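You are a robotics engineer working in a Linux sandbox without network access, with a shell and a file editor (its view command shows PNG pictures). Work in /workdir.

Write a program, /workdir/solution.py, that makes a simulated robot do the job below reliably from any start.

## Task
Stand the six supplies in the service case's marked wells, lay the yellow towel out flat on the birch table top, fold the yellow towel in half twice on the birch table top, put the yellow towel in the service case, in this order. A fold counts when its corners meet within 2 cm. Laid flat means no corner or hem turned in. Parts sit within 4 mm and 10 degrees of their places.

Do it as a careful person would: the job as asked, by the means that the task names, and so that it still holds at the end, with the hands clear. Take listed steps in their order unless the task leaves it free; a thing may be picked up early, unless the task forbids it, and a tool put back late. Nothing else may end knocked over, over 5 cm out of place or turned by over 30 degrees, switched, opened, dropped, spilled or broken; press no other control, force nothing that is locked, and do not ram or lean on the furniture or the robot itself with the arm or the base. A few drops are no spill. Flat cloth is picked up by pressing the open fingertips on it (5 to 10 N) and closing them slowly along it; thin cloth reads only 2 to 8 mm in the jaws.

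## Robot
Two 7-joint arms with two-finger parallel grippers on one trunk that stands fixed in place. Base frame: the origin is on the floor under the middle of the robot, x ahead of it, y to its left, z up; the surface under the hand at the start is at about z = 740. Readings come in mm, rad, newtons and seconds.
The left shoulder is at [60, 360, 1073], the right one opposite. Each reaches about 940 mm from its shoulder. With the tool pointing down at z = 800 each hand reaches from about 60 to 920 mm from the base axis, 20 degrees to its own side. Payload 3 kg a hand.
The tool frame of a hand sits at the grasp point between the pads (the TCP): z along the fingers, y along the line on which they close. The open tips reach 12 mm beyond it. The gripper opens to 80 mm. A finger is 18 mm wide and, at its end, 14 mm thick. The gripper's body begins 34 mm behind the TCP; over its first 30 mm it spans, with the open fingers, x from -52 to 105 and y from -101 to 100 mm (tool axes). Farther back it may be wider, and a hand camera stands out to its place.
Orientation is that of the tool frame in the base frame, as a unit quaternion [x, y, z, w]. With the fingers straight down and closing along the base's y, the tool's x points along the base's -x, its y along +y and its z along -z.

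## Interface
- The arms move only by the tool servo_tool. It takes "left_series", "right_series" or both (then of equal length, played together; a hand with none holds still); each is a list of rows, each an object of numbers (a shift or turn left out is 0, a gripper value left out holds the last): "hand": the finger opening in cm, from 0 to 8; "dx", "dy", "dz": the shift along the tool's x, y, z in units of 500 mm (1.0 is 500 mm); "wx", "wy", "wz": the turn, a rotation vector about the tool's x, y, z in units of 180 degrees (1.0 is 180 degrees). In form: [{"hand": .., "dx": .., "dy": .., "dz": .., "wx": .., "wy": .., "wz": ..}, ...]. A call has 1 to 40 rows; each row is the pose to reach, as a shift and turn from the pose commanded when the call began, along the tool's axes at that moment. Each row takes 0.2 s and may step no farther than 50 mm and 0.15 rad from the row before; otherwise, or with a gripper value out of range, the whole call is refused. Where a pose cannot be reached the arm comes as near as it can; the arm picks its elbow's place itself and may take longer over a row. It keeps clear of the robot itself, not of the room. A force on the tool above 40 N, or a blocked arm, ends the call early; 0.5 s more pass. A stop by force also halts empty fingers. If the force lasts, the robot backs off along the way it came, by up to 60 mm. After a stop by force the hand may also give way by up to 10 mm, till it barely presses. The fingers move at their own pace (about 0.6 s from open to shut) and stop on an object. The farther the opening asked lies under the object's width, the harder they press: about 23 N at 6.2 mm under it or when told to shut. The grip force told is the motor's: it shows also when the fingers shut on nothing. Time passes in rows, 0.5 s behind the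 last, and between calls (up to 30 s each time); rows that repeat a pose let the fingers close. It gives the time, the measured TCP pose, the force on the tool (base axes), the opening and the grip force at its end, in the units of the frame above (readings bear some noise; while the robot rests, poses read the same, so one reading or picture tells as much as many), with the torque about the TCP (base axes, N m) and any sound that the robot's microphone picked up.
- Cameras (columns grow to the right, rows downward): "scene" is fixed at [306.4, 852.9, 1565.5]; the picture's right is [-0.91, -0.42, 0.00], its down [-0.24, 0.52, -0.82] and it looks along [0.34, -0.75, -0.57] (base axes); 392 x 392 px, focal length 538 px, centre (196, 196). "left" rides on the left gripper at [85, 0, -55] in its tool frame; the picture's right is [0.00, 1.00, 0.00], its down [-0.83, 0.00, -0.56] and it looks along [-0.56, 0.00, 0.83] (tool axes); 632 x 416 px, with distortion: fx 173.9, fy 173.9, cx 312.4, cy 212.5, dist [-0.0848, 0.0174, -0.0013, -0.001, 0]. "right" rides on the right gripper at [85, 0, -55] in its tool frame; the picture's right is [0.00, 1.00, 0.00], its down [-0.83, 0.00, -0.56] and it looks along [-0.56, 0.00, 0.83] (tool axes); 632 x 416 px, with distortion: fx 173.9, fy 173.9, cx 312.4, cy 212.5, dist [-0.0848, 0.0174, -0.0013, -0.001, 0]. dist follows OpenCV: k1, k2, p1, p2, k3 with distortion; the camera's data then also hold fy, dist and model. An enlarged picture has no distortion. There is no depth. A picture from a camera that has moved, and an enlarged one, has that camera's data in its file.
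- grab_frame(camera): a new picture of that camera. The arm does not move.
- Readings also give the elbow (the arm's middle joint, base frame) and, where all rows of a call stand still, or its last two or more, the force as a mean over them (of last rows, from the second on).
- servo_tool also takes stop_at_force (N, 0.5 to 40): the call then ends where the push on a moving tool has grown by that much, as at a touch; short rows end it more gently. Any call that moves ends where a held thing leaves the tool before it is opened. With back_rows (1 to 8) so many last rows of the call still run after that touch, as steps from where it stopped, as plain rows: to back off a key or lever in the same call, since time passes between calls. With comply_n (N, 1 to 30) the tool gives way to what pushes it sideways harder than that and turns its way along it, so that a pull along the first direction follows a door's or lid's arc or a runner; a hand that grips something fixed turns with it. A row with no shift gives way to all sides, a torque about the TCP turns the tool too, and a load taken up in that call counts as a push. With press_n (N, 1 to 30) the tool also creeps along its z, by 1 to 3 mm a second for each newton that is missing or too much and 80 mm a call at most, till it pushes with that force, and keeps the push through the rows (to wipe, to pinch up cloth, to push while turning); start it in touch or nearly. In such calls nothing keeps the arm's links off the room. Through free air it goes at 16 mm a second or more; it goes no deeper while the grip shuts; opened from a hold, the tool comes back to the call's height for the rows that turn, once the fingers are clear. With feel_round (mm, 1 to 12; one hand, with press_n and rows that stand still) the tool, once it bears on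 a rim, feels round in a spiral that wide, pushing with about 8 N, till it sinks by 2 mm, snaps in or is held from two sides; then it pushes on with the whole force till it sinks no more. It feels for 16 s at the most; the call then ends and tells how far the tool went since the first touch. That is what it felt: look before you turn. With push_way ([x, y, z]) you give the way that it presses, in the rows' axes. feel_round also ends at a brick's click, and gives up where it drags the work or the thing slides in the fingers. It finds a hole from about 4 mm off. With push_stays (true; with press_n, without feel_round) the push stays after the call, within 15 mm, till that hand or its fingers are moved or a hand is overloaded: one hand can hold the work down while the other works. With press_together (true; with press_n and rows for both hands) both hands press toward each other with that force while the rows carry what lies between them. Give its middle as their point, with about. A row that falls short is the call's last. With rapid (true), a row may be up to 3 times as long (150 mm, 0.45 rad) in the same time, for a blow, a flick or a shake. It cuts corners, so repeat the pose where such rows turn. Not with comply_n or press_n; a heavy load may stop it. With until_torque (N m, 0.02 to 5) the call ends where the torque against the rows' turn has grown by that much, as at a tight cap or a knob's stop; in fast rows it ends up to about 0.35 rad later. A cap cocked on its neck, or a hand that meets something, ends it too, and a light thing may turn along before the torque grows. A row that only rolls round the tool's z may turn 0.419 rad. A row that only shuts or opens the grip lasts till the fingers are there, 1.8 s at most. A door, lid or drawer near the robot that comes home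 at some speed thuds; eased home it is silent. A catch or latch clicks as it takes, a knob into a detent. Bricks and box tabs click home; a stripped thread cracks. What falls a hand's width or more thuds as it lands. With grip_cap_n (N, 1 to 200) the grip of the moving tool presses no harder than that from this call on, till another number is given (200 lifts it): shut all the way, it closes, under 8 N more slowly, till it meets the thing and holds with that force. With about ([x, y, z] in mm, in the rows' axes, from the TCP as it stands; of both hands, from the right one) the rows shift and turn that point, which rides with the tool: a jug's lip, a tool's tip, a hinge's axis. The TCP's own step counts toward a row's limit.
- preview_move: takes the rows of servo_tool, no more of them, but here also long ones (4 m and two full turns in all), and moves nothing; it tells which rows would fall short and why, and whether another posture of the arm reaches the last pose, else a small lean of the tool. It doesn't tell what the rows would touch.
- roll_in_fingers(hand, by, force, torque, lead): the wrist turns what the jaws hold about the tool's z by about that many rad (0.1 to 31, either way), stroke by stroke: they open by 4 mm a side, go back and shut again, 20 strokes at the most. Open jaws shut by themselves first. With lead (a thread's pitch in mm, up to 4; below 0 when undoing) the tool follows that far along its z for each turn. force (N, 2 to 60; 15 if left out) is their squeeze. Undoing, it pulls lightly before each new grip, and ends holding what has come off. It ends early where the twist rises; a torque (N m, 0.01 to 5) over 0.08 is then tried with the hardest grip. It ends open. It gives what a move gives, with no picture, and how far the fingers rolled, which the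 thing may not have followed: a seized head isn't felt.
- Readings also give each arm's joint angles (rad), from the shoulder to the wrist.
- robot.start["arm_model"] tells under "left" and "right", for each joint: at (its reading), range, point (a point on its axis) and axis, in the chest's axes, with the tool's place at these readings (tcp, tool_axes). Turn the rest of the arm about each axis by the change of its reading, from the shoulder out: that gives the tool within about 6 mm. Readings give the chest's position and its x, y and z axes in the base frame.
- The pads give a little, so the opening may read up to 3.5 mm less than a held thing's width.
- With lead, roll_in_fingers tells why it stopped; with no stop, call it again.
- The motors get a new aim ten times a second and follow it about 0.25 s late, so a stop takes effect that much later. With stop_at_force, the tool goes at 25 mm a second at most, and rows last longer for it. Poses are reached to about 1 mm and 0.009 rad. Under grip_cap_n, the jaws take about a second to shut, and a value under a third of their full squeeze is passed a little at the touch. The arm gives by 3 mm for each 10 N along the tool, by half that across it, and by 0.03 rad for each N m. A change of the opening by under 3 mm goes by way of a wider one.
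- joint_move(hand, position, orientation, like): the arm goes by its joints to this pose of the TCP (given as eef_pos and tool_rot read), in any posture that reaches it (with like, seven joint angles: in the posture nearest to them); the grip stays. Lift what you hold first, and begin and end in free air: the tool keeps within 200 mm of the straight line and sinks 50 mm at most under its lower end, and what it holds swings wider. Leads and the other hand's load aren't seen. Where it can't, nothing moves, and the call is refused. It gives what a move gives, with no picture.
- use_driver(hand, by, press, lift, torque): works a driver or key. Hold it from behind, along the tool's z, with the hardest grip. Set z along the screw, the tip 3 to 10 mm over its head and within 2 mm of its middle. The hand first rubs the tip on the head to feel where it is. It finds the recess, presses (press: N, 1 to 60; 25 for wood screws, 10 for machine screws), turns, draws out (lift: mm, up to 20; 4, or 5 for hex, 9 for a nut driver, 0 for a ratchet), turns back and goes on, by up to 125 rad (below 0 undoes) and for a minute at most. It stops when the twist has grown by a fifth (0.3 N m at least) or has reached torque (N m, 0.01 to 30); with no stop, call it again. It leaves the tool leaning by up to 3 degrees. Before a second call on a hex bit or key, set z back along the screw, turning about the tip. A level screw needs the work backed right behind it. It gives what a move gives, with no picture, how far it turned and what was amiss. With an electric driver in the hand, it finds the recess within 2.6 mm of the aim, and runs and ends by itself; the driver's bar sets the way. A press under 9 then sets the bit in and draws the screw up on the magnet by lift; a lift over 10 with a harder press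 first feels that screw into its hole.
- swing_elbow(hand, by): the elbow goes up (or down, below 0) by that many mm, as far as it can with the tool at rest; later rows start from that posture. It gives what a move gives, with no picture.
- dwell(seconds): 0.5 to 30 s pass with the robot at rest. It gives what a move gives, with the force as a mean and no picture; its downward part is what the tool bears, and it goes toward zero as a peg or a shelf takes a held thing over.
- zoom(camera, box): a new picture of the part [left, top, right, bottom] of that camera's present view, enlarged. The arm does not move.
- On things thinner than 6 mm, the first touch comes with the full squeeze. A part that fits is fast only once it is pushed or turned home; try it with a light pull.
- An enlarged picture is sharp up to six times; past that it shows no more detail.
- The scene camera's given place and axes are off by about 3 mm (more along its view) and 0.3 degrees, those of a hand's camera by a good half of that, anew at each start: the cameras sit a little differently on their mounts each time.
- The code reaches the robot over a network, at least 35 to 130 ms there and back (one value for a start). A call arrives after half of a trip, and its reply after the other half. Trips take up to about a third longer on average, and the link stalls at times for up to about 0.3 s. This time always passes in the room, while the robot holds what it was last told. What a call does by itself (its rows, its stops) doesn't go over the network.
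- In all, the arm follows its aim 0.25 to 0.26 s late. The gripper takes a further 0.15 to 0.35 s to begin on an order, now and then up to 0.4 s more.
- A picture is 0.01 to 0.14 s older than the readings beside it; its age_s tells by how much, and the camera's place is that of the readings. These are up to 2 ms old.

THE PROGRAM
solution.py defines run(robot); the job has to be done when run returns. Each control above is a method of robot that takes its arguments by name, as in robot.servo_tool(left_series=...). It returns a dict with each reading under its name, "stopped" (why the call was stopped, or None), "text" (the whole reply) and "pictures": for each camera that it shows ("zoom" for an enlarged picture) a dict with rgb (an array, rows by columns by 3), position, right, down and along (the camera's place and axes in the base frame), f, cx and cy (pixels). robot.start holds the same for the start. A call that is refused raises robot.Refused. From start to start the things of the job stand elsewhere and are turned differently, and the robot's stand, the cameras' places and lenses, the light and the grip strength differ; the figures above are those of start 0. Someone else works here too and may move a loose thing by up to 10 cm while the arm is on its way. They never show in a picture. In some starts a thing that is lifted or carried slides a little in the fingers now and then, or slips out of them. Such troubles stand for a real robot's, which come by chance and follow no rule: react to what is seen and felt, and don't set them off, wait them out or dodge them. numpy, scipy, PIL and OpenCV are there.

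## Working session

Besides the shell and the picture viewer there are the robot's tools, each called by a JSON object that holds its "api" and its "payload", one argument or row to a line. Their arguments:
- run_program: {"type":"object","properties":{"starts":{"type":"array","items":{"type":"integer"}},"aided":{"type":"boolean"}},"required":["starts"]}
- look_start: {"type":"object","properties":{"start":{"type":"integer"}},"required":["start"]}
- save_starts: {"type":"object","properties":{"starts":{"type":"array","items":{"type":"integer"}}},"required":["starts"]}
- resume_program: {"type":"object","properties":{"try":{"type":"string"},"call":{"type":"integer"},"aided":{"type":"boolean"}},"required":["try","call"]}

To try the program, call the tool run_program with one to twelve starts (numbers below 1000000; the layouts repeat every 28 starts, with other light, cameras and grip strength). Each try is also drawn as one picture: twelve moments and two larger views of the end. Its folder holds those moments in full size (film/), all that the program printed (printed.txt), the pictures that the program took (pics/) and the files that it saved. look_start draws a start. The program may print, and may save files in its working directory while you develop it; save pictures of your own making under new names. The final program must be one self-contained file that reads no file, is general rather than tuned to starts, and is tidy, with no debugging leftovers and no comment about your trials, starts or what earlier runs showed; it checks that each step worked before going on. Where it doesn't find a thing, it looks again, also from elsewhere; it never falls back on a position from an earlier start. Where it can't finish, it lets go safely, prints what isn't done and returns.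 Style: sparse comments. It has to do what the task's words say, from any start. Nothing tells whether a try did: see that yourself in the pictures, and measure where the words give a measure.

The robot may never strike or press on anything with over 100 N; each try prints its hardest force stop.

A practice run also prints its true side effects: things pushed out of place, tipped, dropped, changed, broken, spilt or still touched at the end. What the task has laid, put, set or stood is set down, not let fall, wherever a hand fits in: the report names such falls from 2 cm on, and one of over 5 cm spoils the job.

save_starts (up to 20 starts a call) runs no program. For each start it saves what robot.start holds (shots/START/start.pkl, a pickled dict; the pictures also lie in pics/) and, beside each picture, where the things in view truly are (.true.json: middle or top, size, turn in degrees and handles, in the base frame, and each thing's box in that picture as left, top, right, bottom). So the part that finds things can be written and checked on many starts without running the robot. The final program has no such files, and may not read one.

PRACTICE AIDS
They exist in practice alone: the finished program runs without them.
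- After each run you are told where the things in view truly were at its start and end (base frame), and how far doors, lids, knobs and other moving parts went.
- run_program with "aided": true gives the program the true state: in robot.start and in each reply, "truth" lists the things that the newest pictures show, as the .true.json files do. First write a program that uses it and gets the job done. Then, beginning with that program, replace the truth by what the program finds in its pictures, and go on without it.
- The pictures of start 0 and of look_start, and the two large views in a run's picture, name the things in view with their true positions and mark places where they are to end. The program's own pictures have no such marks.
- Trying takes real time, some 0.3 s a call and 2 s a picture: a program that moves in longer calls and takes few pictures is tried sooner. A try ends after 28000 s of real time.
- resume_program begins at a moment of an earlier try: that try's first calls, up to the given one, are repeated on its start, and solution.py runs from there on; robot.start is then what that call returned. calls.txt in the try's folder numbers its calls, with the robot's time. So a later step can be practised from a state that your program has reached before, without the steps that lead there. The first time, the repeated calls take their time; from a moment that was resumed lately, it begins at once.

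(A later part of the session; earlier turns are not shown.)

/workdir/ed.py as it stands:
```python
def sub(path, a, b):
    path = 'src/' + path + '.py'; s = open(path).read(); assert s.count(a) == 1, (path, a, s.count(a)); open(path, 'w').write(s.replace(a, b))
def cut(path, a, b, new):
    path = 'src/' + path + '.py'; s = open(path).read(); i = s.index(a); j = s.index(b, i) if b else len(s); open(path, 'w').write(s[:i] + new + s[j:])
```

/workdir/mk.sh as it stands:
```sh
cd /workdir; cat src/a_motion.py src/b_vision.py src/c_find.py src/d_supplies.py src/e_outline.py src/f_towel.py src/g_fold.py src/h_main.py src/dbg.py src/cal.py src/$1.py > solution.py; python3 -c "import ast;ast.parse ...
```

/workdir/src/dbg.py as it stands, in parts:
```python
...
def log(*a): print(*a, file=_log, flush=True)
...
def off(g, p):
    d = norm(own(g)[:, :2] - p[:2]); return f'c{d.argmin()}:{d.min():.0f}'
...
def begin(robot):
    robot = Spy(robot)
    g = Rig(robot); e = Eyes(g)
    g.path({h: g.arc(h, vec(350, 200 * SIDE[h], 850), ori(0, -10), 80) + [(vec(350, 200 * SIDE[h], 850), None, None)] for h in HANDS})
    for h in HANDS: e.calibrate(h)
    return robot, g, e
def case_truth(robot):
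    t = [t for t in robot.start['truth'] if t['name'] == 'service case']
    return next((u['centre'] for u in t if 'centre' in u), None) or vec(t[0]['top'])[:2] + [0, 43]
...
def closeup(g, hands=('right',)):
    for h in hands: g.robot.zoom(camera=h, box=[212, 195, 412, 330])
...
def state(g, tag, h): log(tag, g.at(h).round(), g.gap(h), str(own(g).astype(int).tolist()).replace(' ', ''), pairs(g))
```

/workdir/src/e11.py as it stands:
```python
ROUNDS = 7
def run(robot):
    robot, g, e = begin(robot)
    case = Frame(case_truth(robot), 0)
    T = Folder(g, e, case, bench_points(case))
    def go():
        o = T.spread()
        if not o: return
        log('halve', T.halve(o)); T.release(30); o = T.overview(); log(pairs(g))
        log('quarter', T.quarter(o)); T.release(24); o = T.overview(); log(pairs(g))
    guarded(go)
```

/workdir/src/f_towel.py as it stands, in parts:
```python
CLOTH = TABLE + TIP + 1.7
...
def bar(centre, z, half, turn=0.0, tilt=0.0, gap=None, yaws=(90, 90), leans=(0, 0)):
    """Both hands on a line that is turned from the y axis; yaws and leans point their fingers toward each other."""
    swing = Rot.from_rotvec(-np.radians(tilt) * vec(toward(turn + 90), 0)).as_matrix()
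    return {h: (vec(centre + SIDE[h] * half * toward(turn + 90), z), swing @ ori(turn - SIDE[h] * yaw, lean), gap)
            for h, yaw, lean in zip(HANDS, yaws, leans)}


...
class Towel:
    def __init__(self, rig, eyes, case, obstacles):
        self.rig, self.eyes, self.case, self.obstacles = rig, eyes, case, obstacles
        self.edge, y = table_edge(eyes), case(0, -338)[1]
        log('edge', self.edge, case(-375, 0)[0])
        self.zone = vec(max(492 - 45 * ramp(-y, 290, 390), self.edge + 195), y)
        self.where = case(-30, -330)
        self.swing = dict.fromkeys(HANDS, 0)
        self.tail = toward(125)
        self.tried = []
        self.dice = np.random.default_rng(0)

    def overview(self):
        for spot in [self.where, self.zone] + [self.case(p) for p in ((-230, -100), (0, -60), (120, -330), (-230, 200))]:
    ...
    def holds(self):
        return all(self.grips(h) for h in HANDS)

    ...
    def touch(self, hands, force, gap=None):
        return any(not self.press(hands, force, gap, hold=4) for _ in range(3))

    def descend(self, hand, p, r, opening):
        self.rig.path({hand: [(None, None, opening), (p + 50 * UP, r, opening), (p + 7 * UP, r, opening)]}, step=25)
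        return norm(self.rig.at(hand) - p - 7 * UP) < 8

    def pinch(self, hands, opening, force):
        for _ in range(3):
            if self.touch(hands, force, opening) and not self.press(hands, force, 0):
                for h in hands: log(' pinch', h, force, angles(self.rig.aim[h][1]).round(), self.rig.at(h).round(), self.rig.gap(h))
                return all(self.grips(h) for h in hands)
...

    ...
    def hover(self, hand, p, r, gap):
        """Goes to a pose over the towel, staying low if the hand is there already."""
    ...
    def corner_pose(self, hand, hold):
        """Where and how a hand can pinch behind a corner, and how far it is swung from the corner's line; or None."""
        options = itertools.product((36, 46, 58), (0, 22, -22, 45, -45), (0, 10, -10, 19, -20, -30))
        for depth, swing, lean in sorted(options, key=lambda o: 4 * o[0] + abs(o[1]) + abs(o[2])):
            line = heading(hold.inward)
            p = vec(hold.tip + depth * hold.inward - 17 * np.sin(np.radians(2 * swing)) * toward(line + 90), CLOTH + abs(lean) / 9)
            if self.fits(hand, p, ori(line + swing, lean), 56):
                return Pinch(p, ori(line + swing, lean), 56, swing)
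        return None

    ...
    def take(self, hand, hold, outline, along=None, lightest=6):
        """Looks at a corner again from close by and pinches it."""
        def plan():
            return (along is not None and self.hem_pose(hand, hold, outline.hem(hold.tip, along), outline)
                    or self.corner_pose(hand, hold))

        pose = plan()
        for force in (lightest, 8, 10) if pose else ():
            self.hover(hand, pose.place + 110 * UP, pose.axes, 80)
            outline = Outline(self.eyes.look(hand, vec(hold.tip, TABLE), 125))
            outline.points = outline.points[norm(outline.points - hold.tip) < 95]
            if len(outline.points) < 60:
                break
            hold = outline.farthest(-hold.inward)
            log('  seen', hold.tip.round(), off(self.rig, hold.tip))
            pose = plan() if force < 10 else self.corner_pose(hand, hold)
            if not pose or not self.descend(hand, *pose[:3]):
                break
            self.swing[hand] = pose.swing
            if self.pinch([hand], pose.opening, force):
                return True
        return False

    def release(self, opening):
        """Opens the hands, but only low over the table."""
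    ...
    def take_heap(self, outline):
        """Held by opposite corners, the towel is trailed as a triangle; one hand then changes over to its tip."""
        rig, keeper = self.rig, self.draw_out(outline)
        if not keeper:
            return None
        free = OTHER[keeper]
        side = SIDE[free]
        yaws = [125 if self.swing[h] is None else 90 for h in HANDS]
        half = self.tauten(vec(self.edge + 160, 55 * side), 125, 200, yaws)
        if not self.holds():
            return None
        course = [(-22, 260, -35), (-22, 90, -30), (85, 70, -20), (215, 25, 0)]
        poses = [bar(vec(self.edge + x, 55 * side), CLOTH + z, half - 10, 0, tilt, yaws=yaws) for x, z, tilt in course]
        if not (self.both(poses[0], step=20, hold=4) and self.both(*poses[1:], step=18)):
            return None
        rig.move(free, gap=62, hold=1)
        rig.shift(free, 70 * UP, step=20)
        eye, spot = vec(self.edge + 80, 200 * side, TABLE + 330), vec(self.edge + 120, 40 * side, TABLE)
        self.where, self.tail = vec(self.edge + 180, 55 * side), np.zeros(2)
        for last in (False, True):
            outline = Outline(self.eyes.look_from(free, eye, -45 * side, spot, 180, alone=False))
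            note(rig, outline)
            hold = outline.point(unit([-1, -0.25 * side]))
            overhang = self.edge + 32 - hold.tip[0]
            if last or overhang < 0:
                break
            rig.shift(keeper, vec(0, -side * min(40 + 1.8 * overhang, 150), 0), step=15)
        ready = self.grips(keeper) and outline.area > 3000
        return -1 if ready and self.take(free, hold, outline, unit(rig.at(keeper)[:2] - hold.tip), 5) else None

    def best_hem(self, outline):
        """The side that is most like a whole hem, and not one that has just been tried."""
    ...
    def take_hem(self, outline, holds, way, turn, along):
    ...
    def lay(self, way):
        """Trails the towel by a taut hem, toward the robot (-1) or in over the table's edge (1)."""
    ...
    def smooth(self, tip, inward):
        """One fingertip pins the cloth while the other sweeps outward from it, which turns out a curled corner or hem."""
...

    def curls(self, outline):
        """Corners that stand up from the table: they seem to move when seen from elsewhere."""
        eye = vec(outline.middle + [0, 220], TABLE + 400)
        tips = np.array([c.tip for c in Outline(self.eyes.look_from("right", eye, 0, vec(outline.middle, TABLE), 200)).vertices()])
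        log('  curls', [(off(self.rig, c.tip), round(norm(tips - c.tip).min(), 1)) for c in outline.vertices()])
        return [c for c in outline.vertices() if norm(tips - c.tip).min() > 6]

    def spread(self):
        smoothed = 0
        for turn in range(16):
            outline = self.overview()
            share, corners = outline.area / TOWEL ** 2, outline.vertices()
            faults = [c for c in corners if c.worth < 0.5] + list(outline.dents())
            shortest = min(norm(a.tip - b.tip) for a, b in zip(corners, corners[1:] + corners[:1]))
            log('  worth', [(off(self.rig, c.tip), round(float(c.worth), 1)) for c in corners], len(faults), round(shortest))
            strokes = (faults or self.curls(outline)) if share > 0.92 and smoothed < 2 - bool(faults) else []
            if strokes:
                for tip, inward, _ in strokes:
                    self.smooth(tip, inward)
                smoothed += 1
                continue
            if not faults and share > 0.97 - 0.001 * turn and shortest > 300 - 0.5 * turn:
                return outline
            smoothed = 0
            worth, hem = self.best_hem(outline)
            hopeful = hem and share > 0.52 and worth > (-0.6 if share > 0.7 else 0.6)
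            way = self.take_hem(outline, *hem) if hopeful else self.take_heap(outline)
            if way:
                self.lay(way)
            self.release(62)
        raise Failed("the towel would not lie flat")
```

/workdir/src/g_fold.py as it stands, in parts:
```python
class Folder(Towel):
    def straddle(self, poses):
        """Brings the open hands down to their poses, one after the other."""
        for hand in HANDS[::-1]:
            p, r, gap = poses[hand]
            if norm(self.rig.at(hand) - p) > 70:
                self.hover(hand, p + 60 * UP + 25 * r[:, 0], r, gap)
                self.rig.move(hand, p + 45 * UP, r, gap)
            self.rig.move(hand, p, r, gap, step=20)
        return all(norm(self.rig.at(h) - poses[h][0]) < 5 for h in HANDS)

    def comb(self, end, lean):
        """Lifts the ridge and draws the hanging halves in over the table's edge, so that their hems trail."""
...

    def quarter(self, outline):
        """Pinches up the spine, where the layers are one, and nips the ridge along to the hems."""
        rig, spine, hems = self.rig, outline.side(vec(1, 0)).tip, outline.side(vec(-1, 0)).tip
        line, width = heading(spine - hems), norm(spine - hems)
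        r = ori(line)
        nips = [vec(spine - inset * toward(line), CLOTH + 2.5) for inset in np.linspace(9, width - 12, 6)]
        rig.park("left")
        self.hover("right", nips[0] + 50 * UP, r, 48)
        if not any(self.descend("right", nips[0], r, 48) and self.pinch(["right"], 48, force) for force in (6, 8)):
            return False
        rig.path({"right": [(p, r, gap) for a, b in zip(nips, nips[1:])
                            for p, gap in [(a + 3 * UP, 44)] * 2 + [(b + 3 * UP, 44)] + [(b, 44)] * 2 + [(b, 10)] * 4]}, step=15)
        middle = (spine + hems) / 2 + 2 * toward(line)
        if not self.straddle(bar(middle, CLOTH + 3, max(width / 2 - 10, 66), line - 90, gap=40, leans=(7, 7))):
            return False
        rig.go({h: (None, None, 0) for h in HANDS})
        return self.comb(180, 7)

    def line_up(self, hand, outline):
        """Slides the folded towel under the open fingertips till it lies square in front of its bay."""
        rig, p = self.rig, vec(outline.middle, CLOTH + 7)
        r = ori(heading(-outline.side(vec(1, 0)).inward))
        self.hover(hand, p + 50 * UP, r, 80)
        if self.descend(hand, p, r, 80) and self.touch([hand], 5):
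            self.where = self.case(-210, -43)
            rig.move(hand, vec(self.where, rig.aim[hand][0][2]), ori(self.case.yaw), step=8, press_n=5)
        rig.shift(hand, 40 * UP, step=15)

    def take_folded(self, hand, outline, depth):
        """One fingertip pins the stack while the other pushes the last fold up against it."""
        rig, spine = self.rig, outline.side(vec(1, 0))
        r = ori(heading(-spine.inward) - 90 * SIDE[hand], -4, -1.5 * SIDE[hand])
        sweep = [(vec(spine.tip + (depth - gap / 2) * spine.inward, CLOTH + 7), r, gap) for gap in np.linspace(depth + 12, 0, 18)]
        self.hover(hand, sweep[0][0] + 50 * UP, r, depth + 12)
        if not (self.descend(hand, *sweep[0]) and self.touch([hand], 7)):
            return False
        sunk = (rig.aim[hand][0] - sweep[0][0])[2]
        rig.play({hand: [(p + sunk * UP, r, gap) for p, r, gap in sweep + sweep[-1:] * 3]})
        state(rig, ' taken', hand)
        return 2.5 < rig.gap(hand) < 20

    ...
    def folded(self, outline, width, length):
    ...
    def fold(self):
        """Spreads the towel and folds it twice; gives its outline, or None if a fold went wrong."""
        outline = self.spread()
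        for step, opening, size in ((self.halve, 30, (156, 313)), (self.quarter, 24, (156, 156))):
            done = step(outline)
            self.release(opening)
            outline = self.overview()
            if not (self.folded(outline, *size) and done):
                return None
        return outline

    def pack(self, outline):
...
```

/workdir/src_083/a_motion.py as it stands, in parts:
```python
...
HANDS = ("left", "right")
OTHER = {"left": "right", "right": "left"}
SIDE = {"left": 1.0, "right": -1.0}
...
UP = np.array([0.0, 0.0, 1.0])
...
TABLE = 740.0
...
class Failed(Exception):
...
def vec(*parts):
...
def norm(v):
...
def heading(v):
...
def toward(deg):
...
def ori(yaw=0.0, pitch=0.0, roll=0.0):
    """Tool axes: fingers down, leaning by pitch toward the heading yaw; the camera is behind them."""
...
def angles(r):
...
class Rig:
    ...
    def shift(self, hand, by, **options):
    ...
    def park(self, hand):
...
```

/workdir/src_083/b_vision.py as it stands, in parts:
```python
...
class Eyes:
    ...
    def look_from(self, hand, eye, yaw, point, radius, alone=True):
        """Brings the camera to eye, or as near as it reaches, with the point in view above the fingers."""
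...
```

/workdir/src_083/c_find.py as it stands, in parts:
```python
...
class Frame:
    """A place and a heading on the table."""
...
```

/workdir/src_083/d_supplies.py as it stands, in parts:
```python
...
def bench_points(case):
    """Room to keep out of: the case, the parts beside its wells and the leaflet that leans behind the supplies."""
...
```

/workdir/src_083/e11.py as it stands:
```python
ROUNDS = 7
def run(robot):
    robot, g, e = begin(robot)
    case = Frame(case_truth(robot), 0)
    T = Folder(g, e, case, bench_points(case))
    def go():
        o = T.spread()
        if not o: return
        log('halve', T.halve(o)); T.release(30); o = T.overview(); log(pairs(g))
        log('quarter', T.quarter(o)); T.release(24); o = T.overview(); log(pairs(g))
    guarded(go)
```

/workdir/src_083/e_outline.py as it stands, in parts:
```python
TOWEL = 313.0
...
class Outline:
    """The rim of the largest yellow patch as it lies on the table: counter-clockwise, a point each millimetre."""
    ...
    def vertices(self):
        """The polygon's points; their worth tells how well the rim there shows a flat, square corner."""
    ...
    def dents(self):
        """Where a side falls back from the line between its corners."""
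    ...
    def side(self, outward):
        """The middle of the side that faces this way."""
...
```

View /workdir/v/a.png

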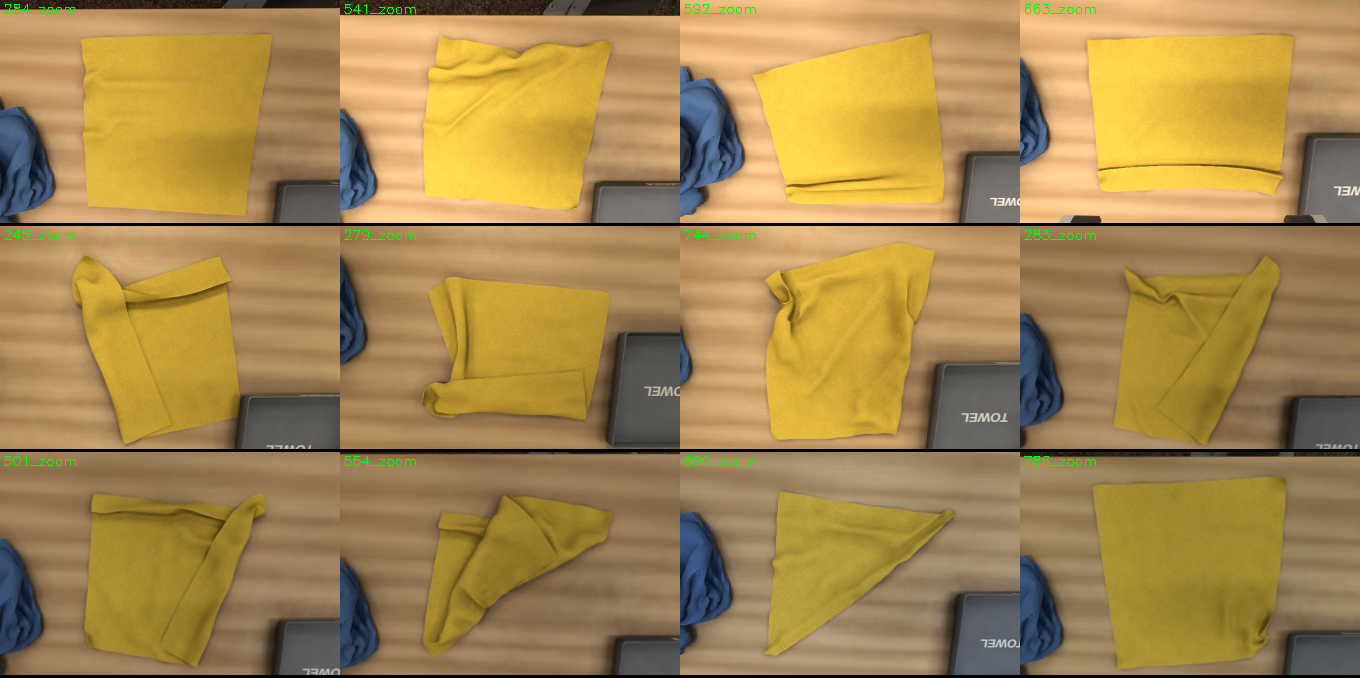

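```bash
cd /workdir && cat > p_.py <<'EOF'
from ed import *
cut('g_fold', '    def quarter(', '    def line_up(', '''    def crease(self, spine, line):
        """Pinches the middle of the first fold and smooths it out again, so that both layers will buckle there."""
        self.rig.park("left")
        self.hover("right", vec(spine, CLOTH + 50), ori(line), 48)
        for inset, force in ((7, 7), (4, 8), (10, 9)):
            if self.descend("right", vec(spine - inset * toward(line), CLOTH + 2), ori(line), 48):
                both = self.pinch(["right"], 48, force) and self.rig.gap("right") > 2.7
                self.touch(["right"], 5, 44)
                if both:
                    break
        self.rig.shift("right", 50 * UP, step=20)

    def quarter(self, outline):
        """Pushes the halves together till a ridge rises between them, and lifts that; the flatter corner ends on top."""
        rig, spine, hems = self.rig, outline.side(vec(1, 0)).tip, outline.side(vec(-1, 0)).tip
        line, width, middle = heading(spine - hems), norm(spine - hems), (spine + hems) / 2
        self.crease(spine, line)
        pushed = middle - 10 * toward(line)
        if not (self.straddle(bar(pushed, CLOTH + 7, 95, line, gap=80, leans=(15, 15))) and self.touch(HANDS, 8)):
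            return False
        self.both(bar(pushed, np.mean([rig.aim[h][0][2] for h in HANDS]), 79, line, leans=(15, 15)), step=2, press_n=8)
        rig.go({h: (rig.aim[h][0] + [0, 60 * SIDE[h], 70], None, None) for h in HANDS} if False else {h: (rig.aim[h][0] + 50 * UP, None, None) for h in HANDS}, step=20)
        rig.go({h: (rig.aim[h][0] + [0, 170 * SIDE[h], 50], None, None) for h in HANDS})
        state(rig, ' pushed', 'right')
        turn = line - 90 * SIDE[self.flatter]
        if not self.straddle(bar(middle + toward(line), CLOTH + 2.5, width / 2 - 12, turn, gap=32, leans=(13, 13))):
            return False
        closeup(rig, [OTHER[self.flatter]])
        rig.go({h: (None, None, 0) for h in HANDS})
        closeup(rig, [OTHER[self.flatter]])
        return self.comb(200, 13)

'''.replace('{h: (rig.aim[h][0] + [0, 60 * SIDE[h], 70], None, None) for h in HANDS} if False else ', ''))
sub('g_fold', '''        for hand in HANDS[::-1]:
            p, r, gap = poses[hand]
''', '''        for hand in sorted(HANDS, key=lambda h: poses[h][0][0] + 40 * SIDE[h]):
            p, r, gap = poses[hand]
''')
sub('g_fold', 'vec(outline.middle, CLOTH + 7)', 'vec(outline.middle, CLOTH + 2)')
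sub('g_fold', 'spine.inward, CLOTH + 7), r, gap)', 'spine.inward, CLOTH + 4), r, gap)')
sub('g_fold', '''            if not (self.folded(outline, *size) and done):
                return None
''', '''            if not (self.folded(outline, *size) and done):
                return None
''')
sub('g_fold', '''        outline = self.spread()
''', '''        outline = self.spread()
        self.tail, self.layered = vec(-1.5, -1.5 * SIDE[self.flatter]), True
''')
sub('f_towel', '''        self.tried = []
''', '''        self.tried = []
        self.layered = False
        self.flatter = "left"
''')
sub('f_towel', 'itertools.product((36, 46, 58), (0, 22', 'itertools.product((54, 62) if self.layered else (36, 46, 58), (0, 22')
sub('f_towel', 'for force in (lightest, 8, 10) if pose else ():', 'for force in ((3,) * self.layered + (lightest, 8, 10)) * bool(pose):')
sub('f_towel', '''        if not self.holds():
            return None
        course = [(-22''', '''        if not self.holds() or half < 150:
            return -1 if self.holds() else None
        course = [(-22''')
sub('f_towel', '''        rig.shift(free, 70 * UP, step=20)
''', '''        rig.go({free: (rig.aim[free][0] + 70 * UP, None, None), keeper: (None, ori(angles(rig.aim[keeper][1])[0], 14), None)}, step=20)
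''')
cut('f_towel', '    def curls(', None, '''    def curls(self, outline):
        """How high each corner stands up from the table, from its shift when seen from elsewhere."""
        eye = vec(outline.middle + [0, 220], TABLE + 400)
        tips = np.array([c.tip for c in Outline(self.eyes.look_from("right", eye, 0, vec(outline.middle, TABLE), 200)).vertices()])
        heights = [2 * (c.tip - tips[norm(tips - c.tip).argmin()])[1] for c in outline.vertices()]
        log('  curls', [(off(self.rig, c.tip), round(z)) for c, z in zip(outline.vertices(), heights)])
        return np.array(heights)

    def spread(self):
        """Lays the towel out again and again till it lies flat; gives its outline."""
        smoothed, hopeful = 0, True
        for turn in range(20):
            outline = self.overview()
            share, corners = outline.area / TOWEL ** 2, outline.vertices()
            faults = [c for c in corners if c.worth < 0.5] + list(outline.dents())
            shortest = min(norm(a.tip - b.tip) for a, b in zip(corners, corners[1:] + corners[:1]))
            log('  worth', [(off(self.rig, c.tip), round(float(c.worth), 1)) for c in corners], len(faults), round(shortest))
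            if not faults and share > 0.97 - 0.001 * turn and shortest > 300 - 0.5 * turn:
                heights = self.curls(outline)
                faults = [c for c, z in zip(corners, heights) if z > 16 and not smoothed]
                if not faults:
                    _, y = min((z, c.tip[1]) for c, z in zip(corners, heights) if c.tip[0] < outline.middle[0])
                    self.flatter = "left" if y > outline.middle[1] else "right"
                    return outline
            if faults and share > 0.92 and not smoothed:
                for tip, inward, _ in faults:
                    self.smooth(tip, inward)
                smoothed = True
                continue
            if turn:
                self.layered = not hopeful and share < 0.53 and not (self.layered and turn % 3 == 0)
            worth, hem = self.best_hem(outline)
            smoothed, hopeful = False, hem and share > 0.52 and worth > (-0.6 if share > 0.7 else 0.6)
            way = self.take_hem(outline, *hem) if hopeful else self.take_heap(outline)
            if way:
                self.lay(way)
            self.release(62)
        raise Failed("the towel would not lie flat")


''')
sub('f_towel', 'smoothed, hopeful = 0, True', 'smoothed, hopeful = False, True')
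open('src/e11.py', 'w').write('''def run(robot):
    robot, g, e = begin(robot)
    case = Frame(case_truth(robot), 0)
    T = Folder(g, e, case, bench_points(case)); ov = T.overview
    def limited():
        if g.last['time_s'] > 560: raise Failed('time')
        return ov()
    T.overview = limited
    def go():
        for _ in range(3):
            o = T.fold()
            if o: log('pack', T.pack(o)); break
    try: go()
    except Failed as f: log(f)
''')
EOF
python3 p_.py; sh mk.sh e11
```

```text
(no output)
```

{"api": "run_program", "payload": {
  "starts": [0,2,7,9,10,14],
  "aided": true
}}

```text
start 0: the program ran to its end; ended at 627 s after 261 calls; force stops 0; side effects: none; picture: runs/089_start0/film.png
truly, at the start (base frame, mm): air duster can middle [828.0, 158.0, 789.0], turned -57.0 degrees; screen cleaner bottle middle [848.0, -76.0, 781.0], turned 119.0 degrees; foam swab tube middle [849.0, 237.0, 782.0], turned -38.0 degrees; thermal paste jar middle [776.0, -109.0, 763.0], turned -56.0 degrees; fan oil bottle middle [833.0, -10.0, 773.0], turned 117.0 degrees; solder coil tube middle [869.0, 47.0, 776.0], turned 113.0 degrees; yellow towel middle [671.0, -217.0, 762.0], its own corners [[778.0, -180.0, 751.0], [730.0, -235.0, 741.0], [642.0, -309.0, 751.0], [615.0, -114.0, 741.0]], 19% lying open; birch table top top [711.0, 15.0, 740.0], turned 90.0 degrees; service case top [671.0, 47.0, 747.0], turned 90.0 degrees; tube amplifier chassis middle [691.0, 565.0, 799.0], turned -90.0 degrees; preamp tube middle [699.0, 777.0, 782.0], turned -10.0 degrees; blue t-shirt middle [556.0, -604.0, 781.0], its own corners (two of the hem, then the upper outer ends) [[420.0, -560.0, 742.0], [556.0, -586.0, 741.0],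 [470.0, -680.0, 743.0], [486.0, -525.0, 741.0]], the middle of its top edge [695.0, -612.0, 749.0], 13% lying open
truly, at the end (base frame, mm): air duster can middle [828.0, 158.0, 789.0], turned -57.0 degrees; screen cleaner bottle middle [848.0, -76.0, 781.0], turned 119.0 degrees; foam swab tube middle [849.0, 237.0, 782.0], turned -38.0 degrees; thermal paste jar middle [776.0, -109.0, 763.0], turned -56.0 degrees; fan oil bottle middle [833.0, -10.0, 773.0], turned 117.0 degrees; solder coil tube middle [869.0, 47.0, 776.0], turned 113.0 degrees; yellow towel middle [477.0, -241.0, 742.0], its own corners [[634.0, -84.0, 741.0], [321.0, -86.0, 741.0], [319.0, -401.0, 741.0], [634.0, -388.0, 744.0]], 99% lying open; birch table top top [711.0, 15.0, 740.0], turned 90.0 degrees; service case top [671.0, 47.0, 747.0], turned 90.0 degrees; blue t-shirt middle [556.0, -604.0, 781.0], its own corners (two of the hem, then the upper outer ends) [[420.0, -560.0, 742.0], [556.0, -586.0, 741.0], [470.0, -680.0, 743.0], [486.0, -525.0, 741.0]], the middle of its top edge [695.0, -612.0, 749.0], 13% lying open; service case middle [671.0, 90.0, 756.0], turned -90.0 degrees

start 2: the program ran to its end; ended at 668 s after 288 calls; force stops 3, the hardest at 40 N; side effects: none; picture: runs/089_start2/film.png
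truly, at the start (base frame, mm): air duster can middle [805.0, 205.0, 789.0], turned -64.0 degrees; screen cleaner bottle middle [754.0, 69.0, 781.0], turned 169.0 degrees; foam swab tube middle [799.0, 270.0, 782.0], turned -26.0 degrees; thermal paste jar middle [711.0, -44.0, 763.0], turned -108.0 degrees; fan oil bottle middle [814.0, 135.0, 773.0], turned -86.0 degrees; solder coil tube middle [792.0, 16.0, 776.0], turned -65.0 degrees; yellow towel middle [572.0, -133.0, 759.0], its own corners [[688.0, -130.0, 744.0], [641.0, -169.0, 741.0], [538.0, -218.0, 741.0], [514.0, -4.0, 741.0]], 29% lying open; birch table top top [661.0, 65.0, 740.0], turned 90.0 degrees; service case top [621.0, 97.0, 747.0], turned 90.0 degrees; tube shield middle [739.0, 355.0, 771.0], turned -90.0 degrees; service case middle [621.0, 140.0, 756.0], turned -90.0 degrees; fuse cap middle [683.0, 355.0, 753.0], turned -90.0 degrees; amplifier knob middle [627.0, 355.0, 749.0], turned -110.0 degrees; amplifier knob middle [571.0, 355.0, 749.0], turned -65.0 degrees; tube shield middle [795.0, 355.0, 771.0], turned -90.0 degrees; amplifier knob middle [627.0, 415.0, 749.0], turned -30.0 degrees
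truly, at the end (base frame, mm): air duster can middle [805.0, 205.0, 789.0], turned -64.0 degrees; screen cleaner bottle middle [754.0, 69.0, 781.0], turned 169.0 degrees; foam swab tube middle [799.0, 270.0, 782.0], turned -26.0 degrees; thermal paste jar middle [722.0, -43.0, 763.0], turned -108.0 degrees; fan oil bottle middle [814.0, 135.0, 773.0], turned -86.0 degrees; solder coil tube middle [792.0, 16.0, 776.0], turned -65.0 degrees; yellow towel middle [392.0, -178.0, 748.0], its own corners [[419.0, -16.0, 741.0], [376.0, -304.0, 744.0], [419.0, -347.0, 745.0], [499.0, -43.0, 741.0]], 39% lying open; birch table top top [661.0, 65.0, 740.0], turned 90.0 degrees; service case top [621.0, 97.0, 747.0], turned 90.0 degrees; blue t-shirt middle [506.0, -554.0, 781.0], its own corners (two of the hem, then the upper outer ends) [[370.0, -510.0, 742.0], [506.0, -536.0, 741.0], [420.0, -630.0, 743.0], [436.0, -475.0, 741.0]], the middle of its top edge [645.0, -562.0, 749.0], 13% lying open; service case middle [621.0, 140.0, 756.0], turned -90.0 degrees

start 7: the program ran to its end; ended at 608 s after 252 calls; force stops 0; side effects: none; picture: runs/089_start7/film.png
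truly, at the start (base frame, mm): air duster can middle [803.0, -113.0, 789.0], turned 110.0 degrees; screen cleaner bottle middle [807.0, -342.0, 781.0], turned -40.0 degrees; foam swab tube middle [786.0, -8.0, 782.0], turned -29.0 degrees; thermal paste jar middle [822.0, 79.0, 763.0], turned 66.0 degrees; fan oil bottle middle [796.0, -200.0, 773.0], turned 174.0 degrees; solder coil tube middle [821.0, 32.0, 776.0], turned 80.0 degrees; yellow towel middle [601.0, -370.0, 764.0], its own corners [[705.0, -386.0, 749.0], [642.0, -420.0, 741.0], [539.0, -433.0, 741.0], [595.0, -234.0, 751.0]], 21% lying open; birch table top top [661.0, -135.0, 740.0], turned 90.0 degrees; service case top [621.0, -103.0, 747.0], turned 90.0 degrees; tube shield middle [739.0, 155.0, 771.0], turned -90.0 degrees; service case middle [621.0, -60.0, 756.0], turned -90.0 degrees; fuse cap middle [683.0, 155.0, 753.0], turned -90.0 degrees; tube shield middle [795.0, 155.0, 771.0], turned -90.0 degrees; amplifier knob middle [627.0, 155.0, 749.0], turned -110.0 degrees; amplifier knob middle [571.0, 155.0, 749.0], turned -65.0 degrees; tube shield middle [795.0, 215.0, 771.0], turned -90.0 degrees
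truly, at the end (base frame, mm): air duster can middle [803.0, -113.0, 789.0], turned 110.0 degrees; screen cleaner bottle middle [807.0, -342.0, 781.0], turned -40.0 degrees; foam swab tube middle [786.0, -8.0, 782.0], turned -29.0 degrees; thermal paste jar middle [822.0, 79.0, 763.0], turned 66.0 degrees; fan oil bottle middle [796.0, -200.0, 773.0], turned 174.0 degrees; solder coil tube middle [821.0, 32.0, 776.0], turned 80.0 degrees; yellow towel middle [427.0, -397.0, 742.0], its own corners [[590.0, -245.0, 747.0], [561.0, -548.0, 758.0], [269.0, -549.0, 741.0], [277.0, -238.0, 750.0]], 98% lying open; birch table top top [661.0, -135.0, 740.0], turned 90.0 degrees; service case top [621.0, -103.0, 747.0], turned 90.0 degrees; blue t-shirt middle [506.0, -754.0, 781.0], its own corners (two of the hem, then the upper outer ends) [[370.0, -710.0, 742.0], [506.0, -736.0, 741.0], [420.0, -830.0, 743.0], [436.0, -675.0, 741.0]], the middle of its top edge [645.0, -762.0, 749.0], 13% lying open; service case middle [621.0, -60.0, 756.0], turned -90.0 degrees

start 9: the program ran to its end; ended at 608 s after 252 calls; force stops 4, the hardest at 40 N; side effects: none; picture: runs/089_start9/film.png
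truly, at the start (base frame, mm): air duster can middle [810.0, -147.0, 789.0], turned 158.0 degrees; screen cleaner bottle middle [790.0, -53.0, 781.0], turned 132.0 degrees; foam swab tube middle [765.0, 201.0, 782.0], turned -67.0 degrees; thermal paste jar middle [778.0, 102.0, 763.0], turned 69.0 degrees; fan oil bottle middle [825.0, 153.0, 773.0], turned 11.0 degrees; solder coil tube middle [761.0, 10.0, 776.0], turned 28.0 degrees; yellow towel middle [636.0, -295.0, 765.0], its own corners [[723.0, -263.0, 755.0], [701.0, -318.0, 741.0], [591.0, -381.0, 764.0], [580.0, -182.0, 743.0]], 19% lying open; birch table top top [661.0, -35.0, 740.0], turned 90.0 degrees; service case top [621.0, -3.0, 747.0], turned 90.0 degrees; service case middle [621.0, 40.0, 756.0], turned -90.0 degrees; amplifier knob middle [571.0, 255.0, 749.0], turned -65.0 degrees; amplifier knob middle [627.0, 255.0, 749.0], turned -110.0 degrees; fuse cap middle [683.0, 255.0, 753.0], turned -90.0 degrees; amplifier knob middle [571.0, 315.0, 749.0], turned -130.0 degrees; tube shield middle [739.0, 255.0, 771.0], turned -90.0 degrees; amplifier knob middle [627.0, 315.0, 749.0], turned -30.0 degrees
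truly, at the end (base frame, mm): air duster can middle [810.0, -147.0, 789.0], turned 158.0 degrees; screen cleaner bottle middle [790.0, -53.0, 781.0], turned 132.0 degrees; foam swab tube middle [765.0, 201.0, 782.0], turned -67.0 degrees; thermal paste jar middle [778.0, 102.0, 763.0], turned 69.0 degrees; fan oil bottle middle [825.0, 153.0, 773.0], turned 11.0 degrees; solder coil tube middle [761.0, 10.0, 776.0], turned 28.0 degrees; yellow towel middle [502.0, -293.0, 741.0], its own corners [[344.0, -137.0, 743.0], [346.0, -444.0, 741.0], [662.0, -451.0, 741.0], [660.0, -136.0, 741.0]], 100% lying open; birch table top top [661.0, -35.0, 740.0], turned 90.0 degrees; service case top [621.0, -3.0, 747.0], turned 90.0 degrees; blue t-shirt middle [506.0, -654.0, 781.0], its own corners (two of the hem, then the upper outer ends) [[370.0, -610.0, 742.0], [506.0, -636.0, 741.0], [420.0, -730.0, 743.0], [436.0, -575.0, 741.0]], the middle of its top edge [645.0, -662.0, 749.0], 13% lying open; service case middle [621.0, 40.0, 756.0], turned -90.0 degrees; amplifier knob middle [627.0, 255.0, 749.0], turned -110.0 degrees; amplifier knob middle [571.0, 255.0, 749.0], turned -65.0 degrees; service kit leaflet middle [964.0, 58.0, 873.0], turned -92.0 degrees; fuse cap middle [683.0, 255.0, 753.0], turned -90.0 degrees; tube shield middle [739.0, 255.0, 771.0], turned -90.0 degrees

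start 10: the program ran to its end; ended at 433 s after 180 calls; force stops 1, the hardest at 40 N; side effects: none; picture: runs/089_start10/film.png
truly, at the start (base frame, mm): air duster can middle [810.0, 206.0, 789.0], turned -104.0 degrees; screen cleaner bottle middle [814.0, 270.0, 781.0], turned -107.0 degrees; foam swab tube middle [824.0, 341.0, 782.0], turned -33.0 degrees; thermal paste jar middle [803.0, 20.0, 763.0], turned -160.0 degrees; fan oil bottle middle [767.0, 271.0, 773.0], turned 89.0 degrees; solder coil tube middle [827.0, 154.0, 776.0], turned -62.0 degrees; yellow towel middle [619.0, -157.0, 762.0], its own corners [[701.0, -109.0, 749.0], [683.0, -166.0, 741.0], [624.0, -242.0, 748.0], [524.0, -62.0, 741.0]], 19% lying open; birch table top top [661.0, 115.0, 740.0], turned 90.0 degrees; service case top [621.0, 147.0, 747.0], turned 90.0 degrees; amplifier knob middle [571.0, 405.0, 749.0], turned -65.0 degrees; amplifier knob middle [571.0, 465.0, 749.0], turned -130.0 degrees; amplifier knob middle [627.0, 405.0, 749.0], turned -110.0 degrees; amplifier knob middle [627.0, 465.0, 749.0], turned -30.0 degrees; fuse cap middle [683.0, 405.0, 753.0], turned -90.0 degrees; service case middle [621.0, 190.0, 756.0], turned -90.0 degrees; amplifier knob middle [683.0, 465.0, 749.0], turned -80.0 degrees
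truly, at the end (base frame, mm): air duster can middle [810.0, 206.0, 789.0], turned -104.0 degrees; screen cleaner bottle middle [814.0, 270.0, 781.0], turned -107.0 degrees; foam swab tube middle [824.0, 341.0, 782.0], turned -33.0 degrees; thermal paste jar middle [803.0, 20.0, 763.0], turned -160.0 degrees; fan oil bottle middle [767.0, 271.0, 773.0], turned 89.0 degrees; solder coil tube middle [827.0, 154.0, 776.0], turned -62.0 degrees; yellow towel middle [615.0, 151.0, 751.0], its own corners [[561.0, 64.0, 754.0], [537.0, 79.0, 748.0], [536.0, 81.0, 750.0], [537.0, 81.0, 756.0]], 27% lying open; birch table top top [661.0, 115.0, 740.0], turned 90.0 degrees; service case top [621.0, 147.0, 747.0], turned 90.0 degrees; blue t-shirt middle [506.0, -504.0, 781.0], its own corners (two of the hem, then the upper outer ends) [[370.0, -460.0, 742.0], [506.0, -486.0, 741.0], [420.0, -580.0, 743.0], [436.0, -425.0, 741.0]], the middle of its top edge [645.0, -512.0, 749.0], 13% lying open; service case middle [621.0, 190.0, 756.0], turned -90.0 degrees; service kit leaflet middle [962.0, 154.0, 873.0], turned -90.0 degrees; tube shield middle [739.0, 405.0, 771.0], turned -90.0 degrees; fuse cap middle [683.0, 405.0, 753.0], turned -90.0 degrees; tube shield middle [795.0, 405.0, 771.0], turned -90.0 degrees; amplifier knob middle [627.0, 405.0, 749.0], turned -110.0 degrees

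start 14: the program ran to its end; ended at 565 s after 230 calls; force stops 0; side effects: none; picture: runs/089_start14/film.png
truly, at the start (base frame, mm): air duster can middle [766.0, 233.0, 789.0], turned -118.0 degrees; screen cleaner bottle middle [812.0, 3.0, 781.0], turned 73.0 degrees; foam swab tube middle [786.0, 292.0, 782.0], turned -17.0 degrees; thermal paste jar middle [653.0, 50.0, 763.0], turned 178.0 degrees; fan oil bottle middle [819.0, 344.0, 773.0], turned 86.0 degrees; solder coil tube middle [821.0, 173.0, 776.0], turned -136.0 degrees; yellow towel middle [613.0, -76.0, 764.0], its own corners [[715.0, -77.0, 750.0], [656.0, -123.0, 741.0], [540.0, -120.0, 743.0], [599.0, 40.0, 741.0]], 20% lying open; birch table top top [661.0, 165.0, 740.0], turned 90.0 degrees; service case top [621.0, 197.0, 747.0], turned 90.0 degrees; blue t-shirt middle [506.0, -454.0, 781.0], its own corners (two of the hem, then the upper outer ends) [[370.0, -410.0, 742.0], [506.0, -436.0, 741.0], [420.0, -530.0, 743.0], [436.0, -375.0, 741.0]], the middle of its top edge [645.0, -462.0, 749.0], 13% lying open; tube amplifier chassis middle [641.0, 715.0, 799.0], turned -90.0 degrees; amplifier knob middle [571.0, 515.0, 749.0], turned -130.0 degrees
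truly, at the end (base frame, mm): air duster can middle [766.0, 233.0, 789.0], turned -118.0 degrees; screen cleaner bottle middle [812.0, 3.0, 781.0], turned 73.0 degrees; foam swab tube middle [786.0, 292.0, 782.0], turned -17.0 degrees; thermal paste jar middle [723.0, 56.0, 763.0], turned 179.0 degrees; fan oil bottle middle [819.0, 344.0, 773.0], turned 86.0 degrees; solder coil tube middle [821.0, 173.0, 776.0], turned -136.0 degrees; yellow towel middle [374.0, -4.0, 744.0], its own corners [[302.0, -78.0, 742.0], [310.0, -78.0, 741.0], [300.0, -83.0, 745.0], [298.0, -83.0, 743.0]], 27% lying open; birch table top top [661.0, 165.0, 740.0], turned 90.0 degrees; service case top [621.0, 197.0, 747.0], turned 90.0 degrees; service case middle [621.0, 240.0, 756.0], turned -90.0 degrees; blue t-shirt middle [506.0, -454.0, 781.0], its own corners (two of the hem, then the upper outer ends) [[370.0, -410.0, 742.0], [506.0, -436.0, 741.0], [420.0, -530.0, 743.0], [436.0, -375.0, 741.0]], the middle of its top edge [645.0, -462.0, 749.0], 13% lying open; amplifier knob middle [571.0, 455.0, 749.0], turned -65.0 degrees; amplifier knob middle [627.0, 455.0, 749.0], turned -110.0 degrees
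```

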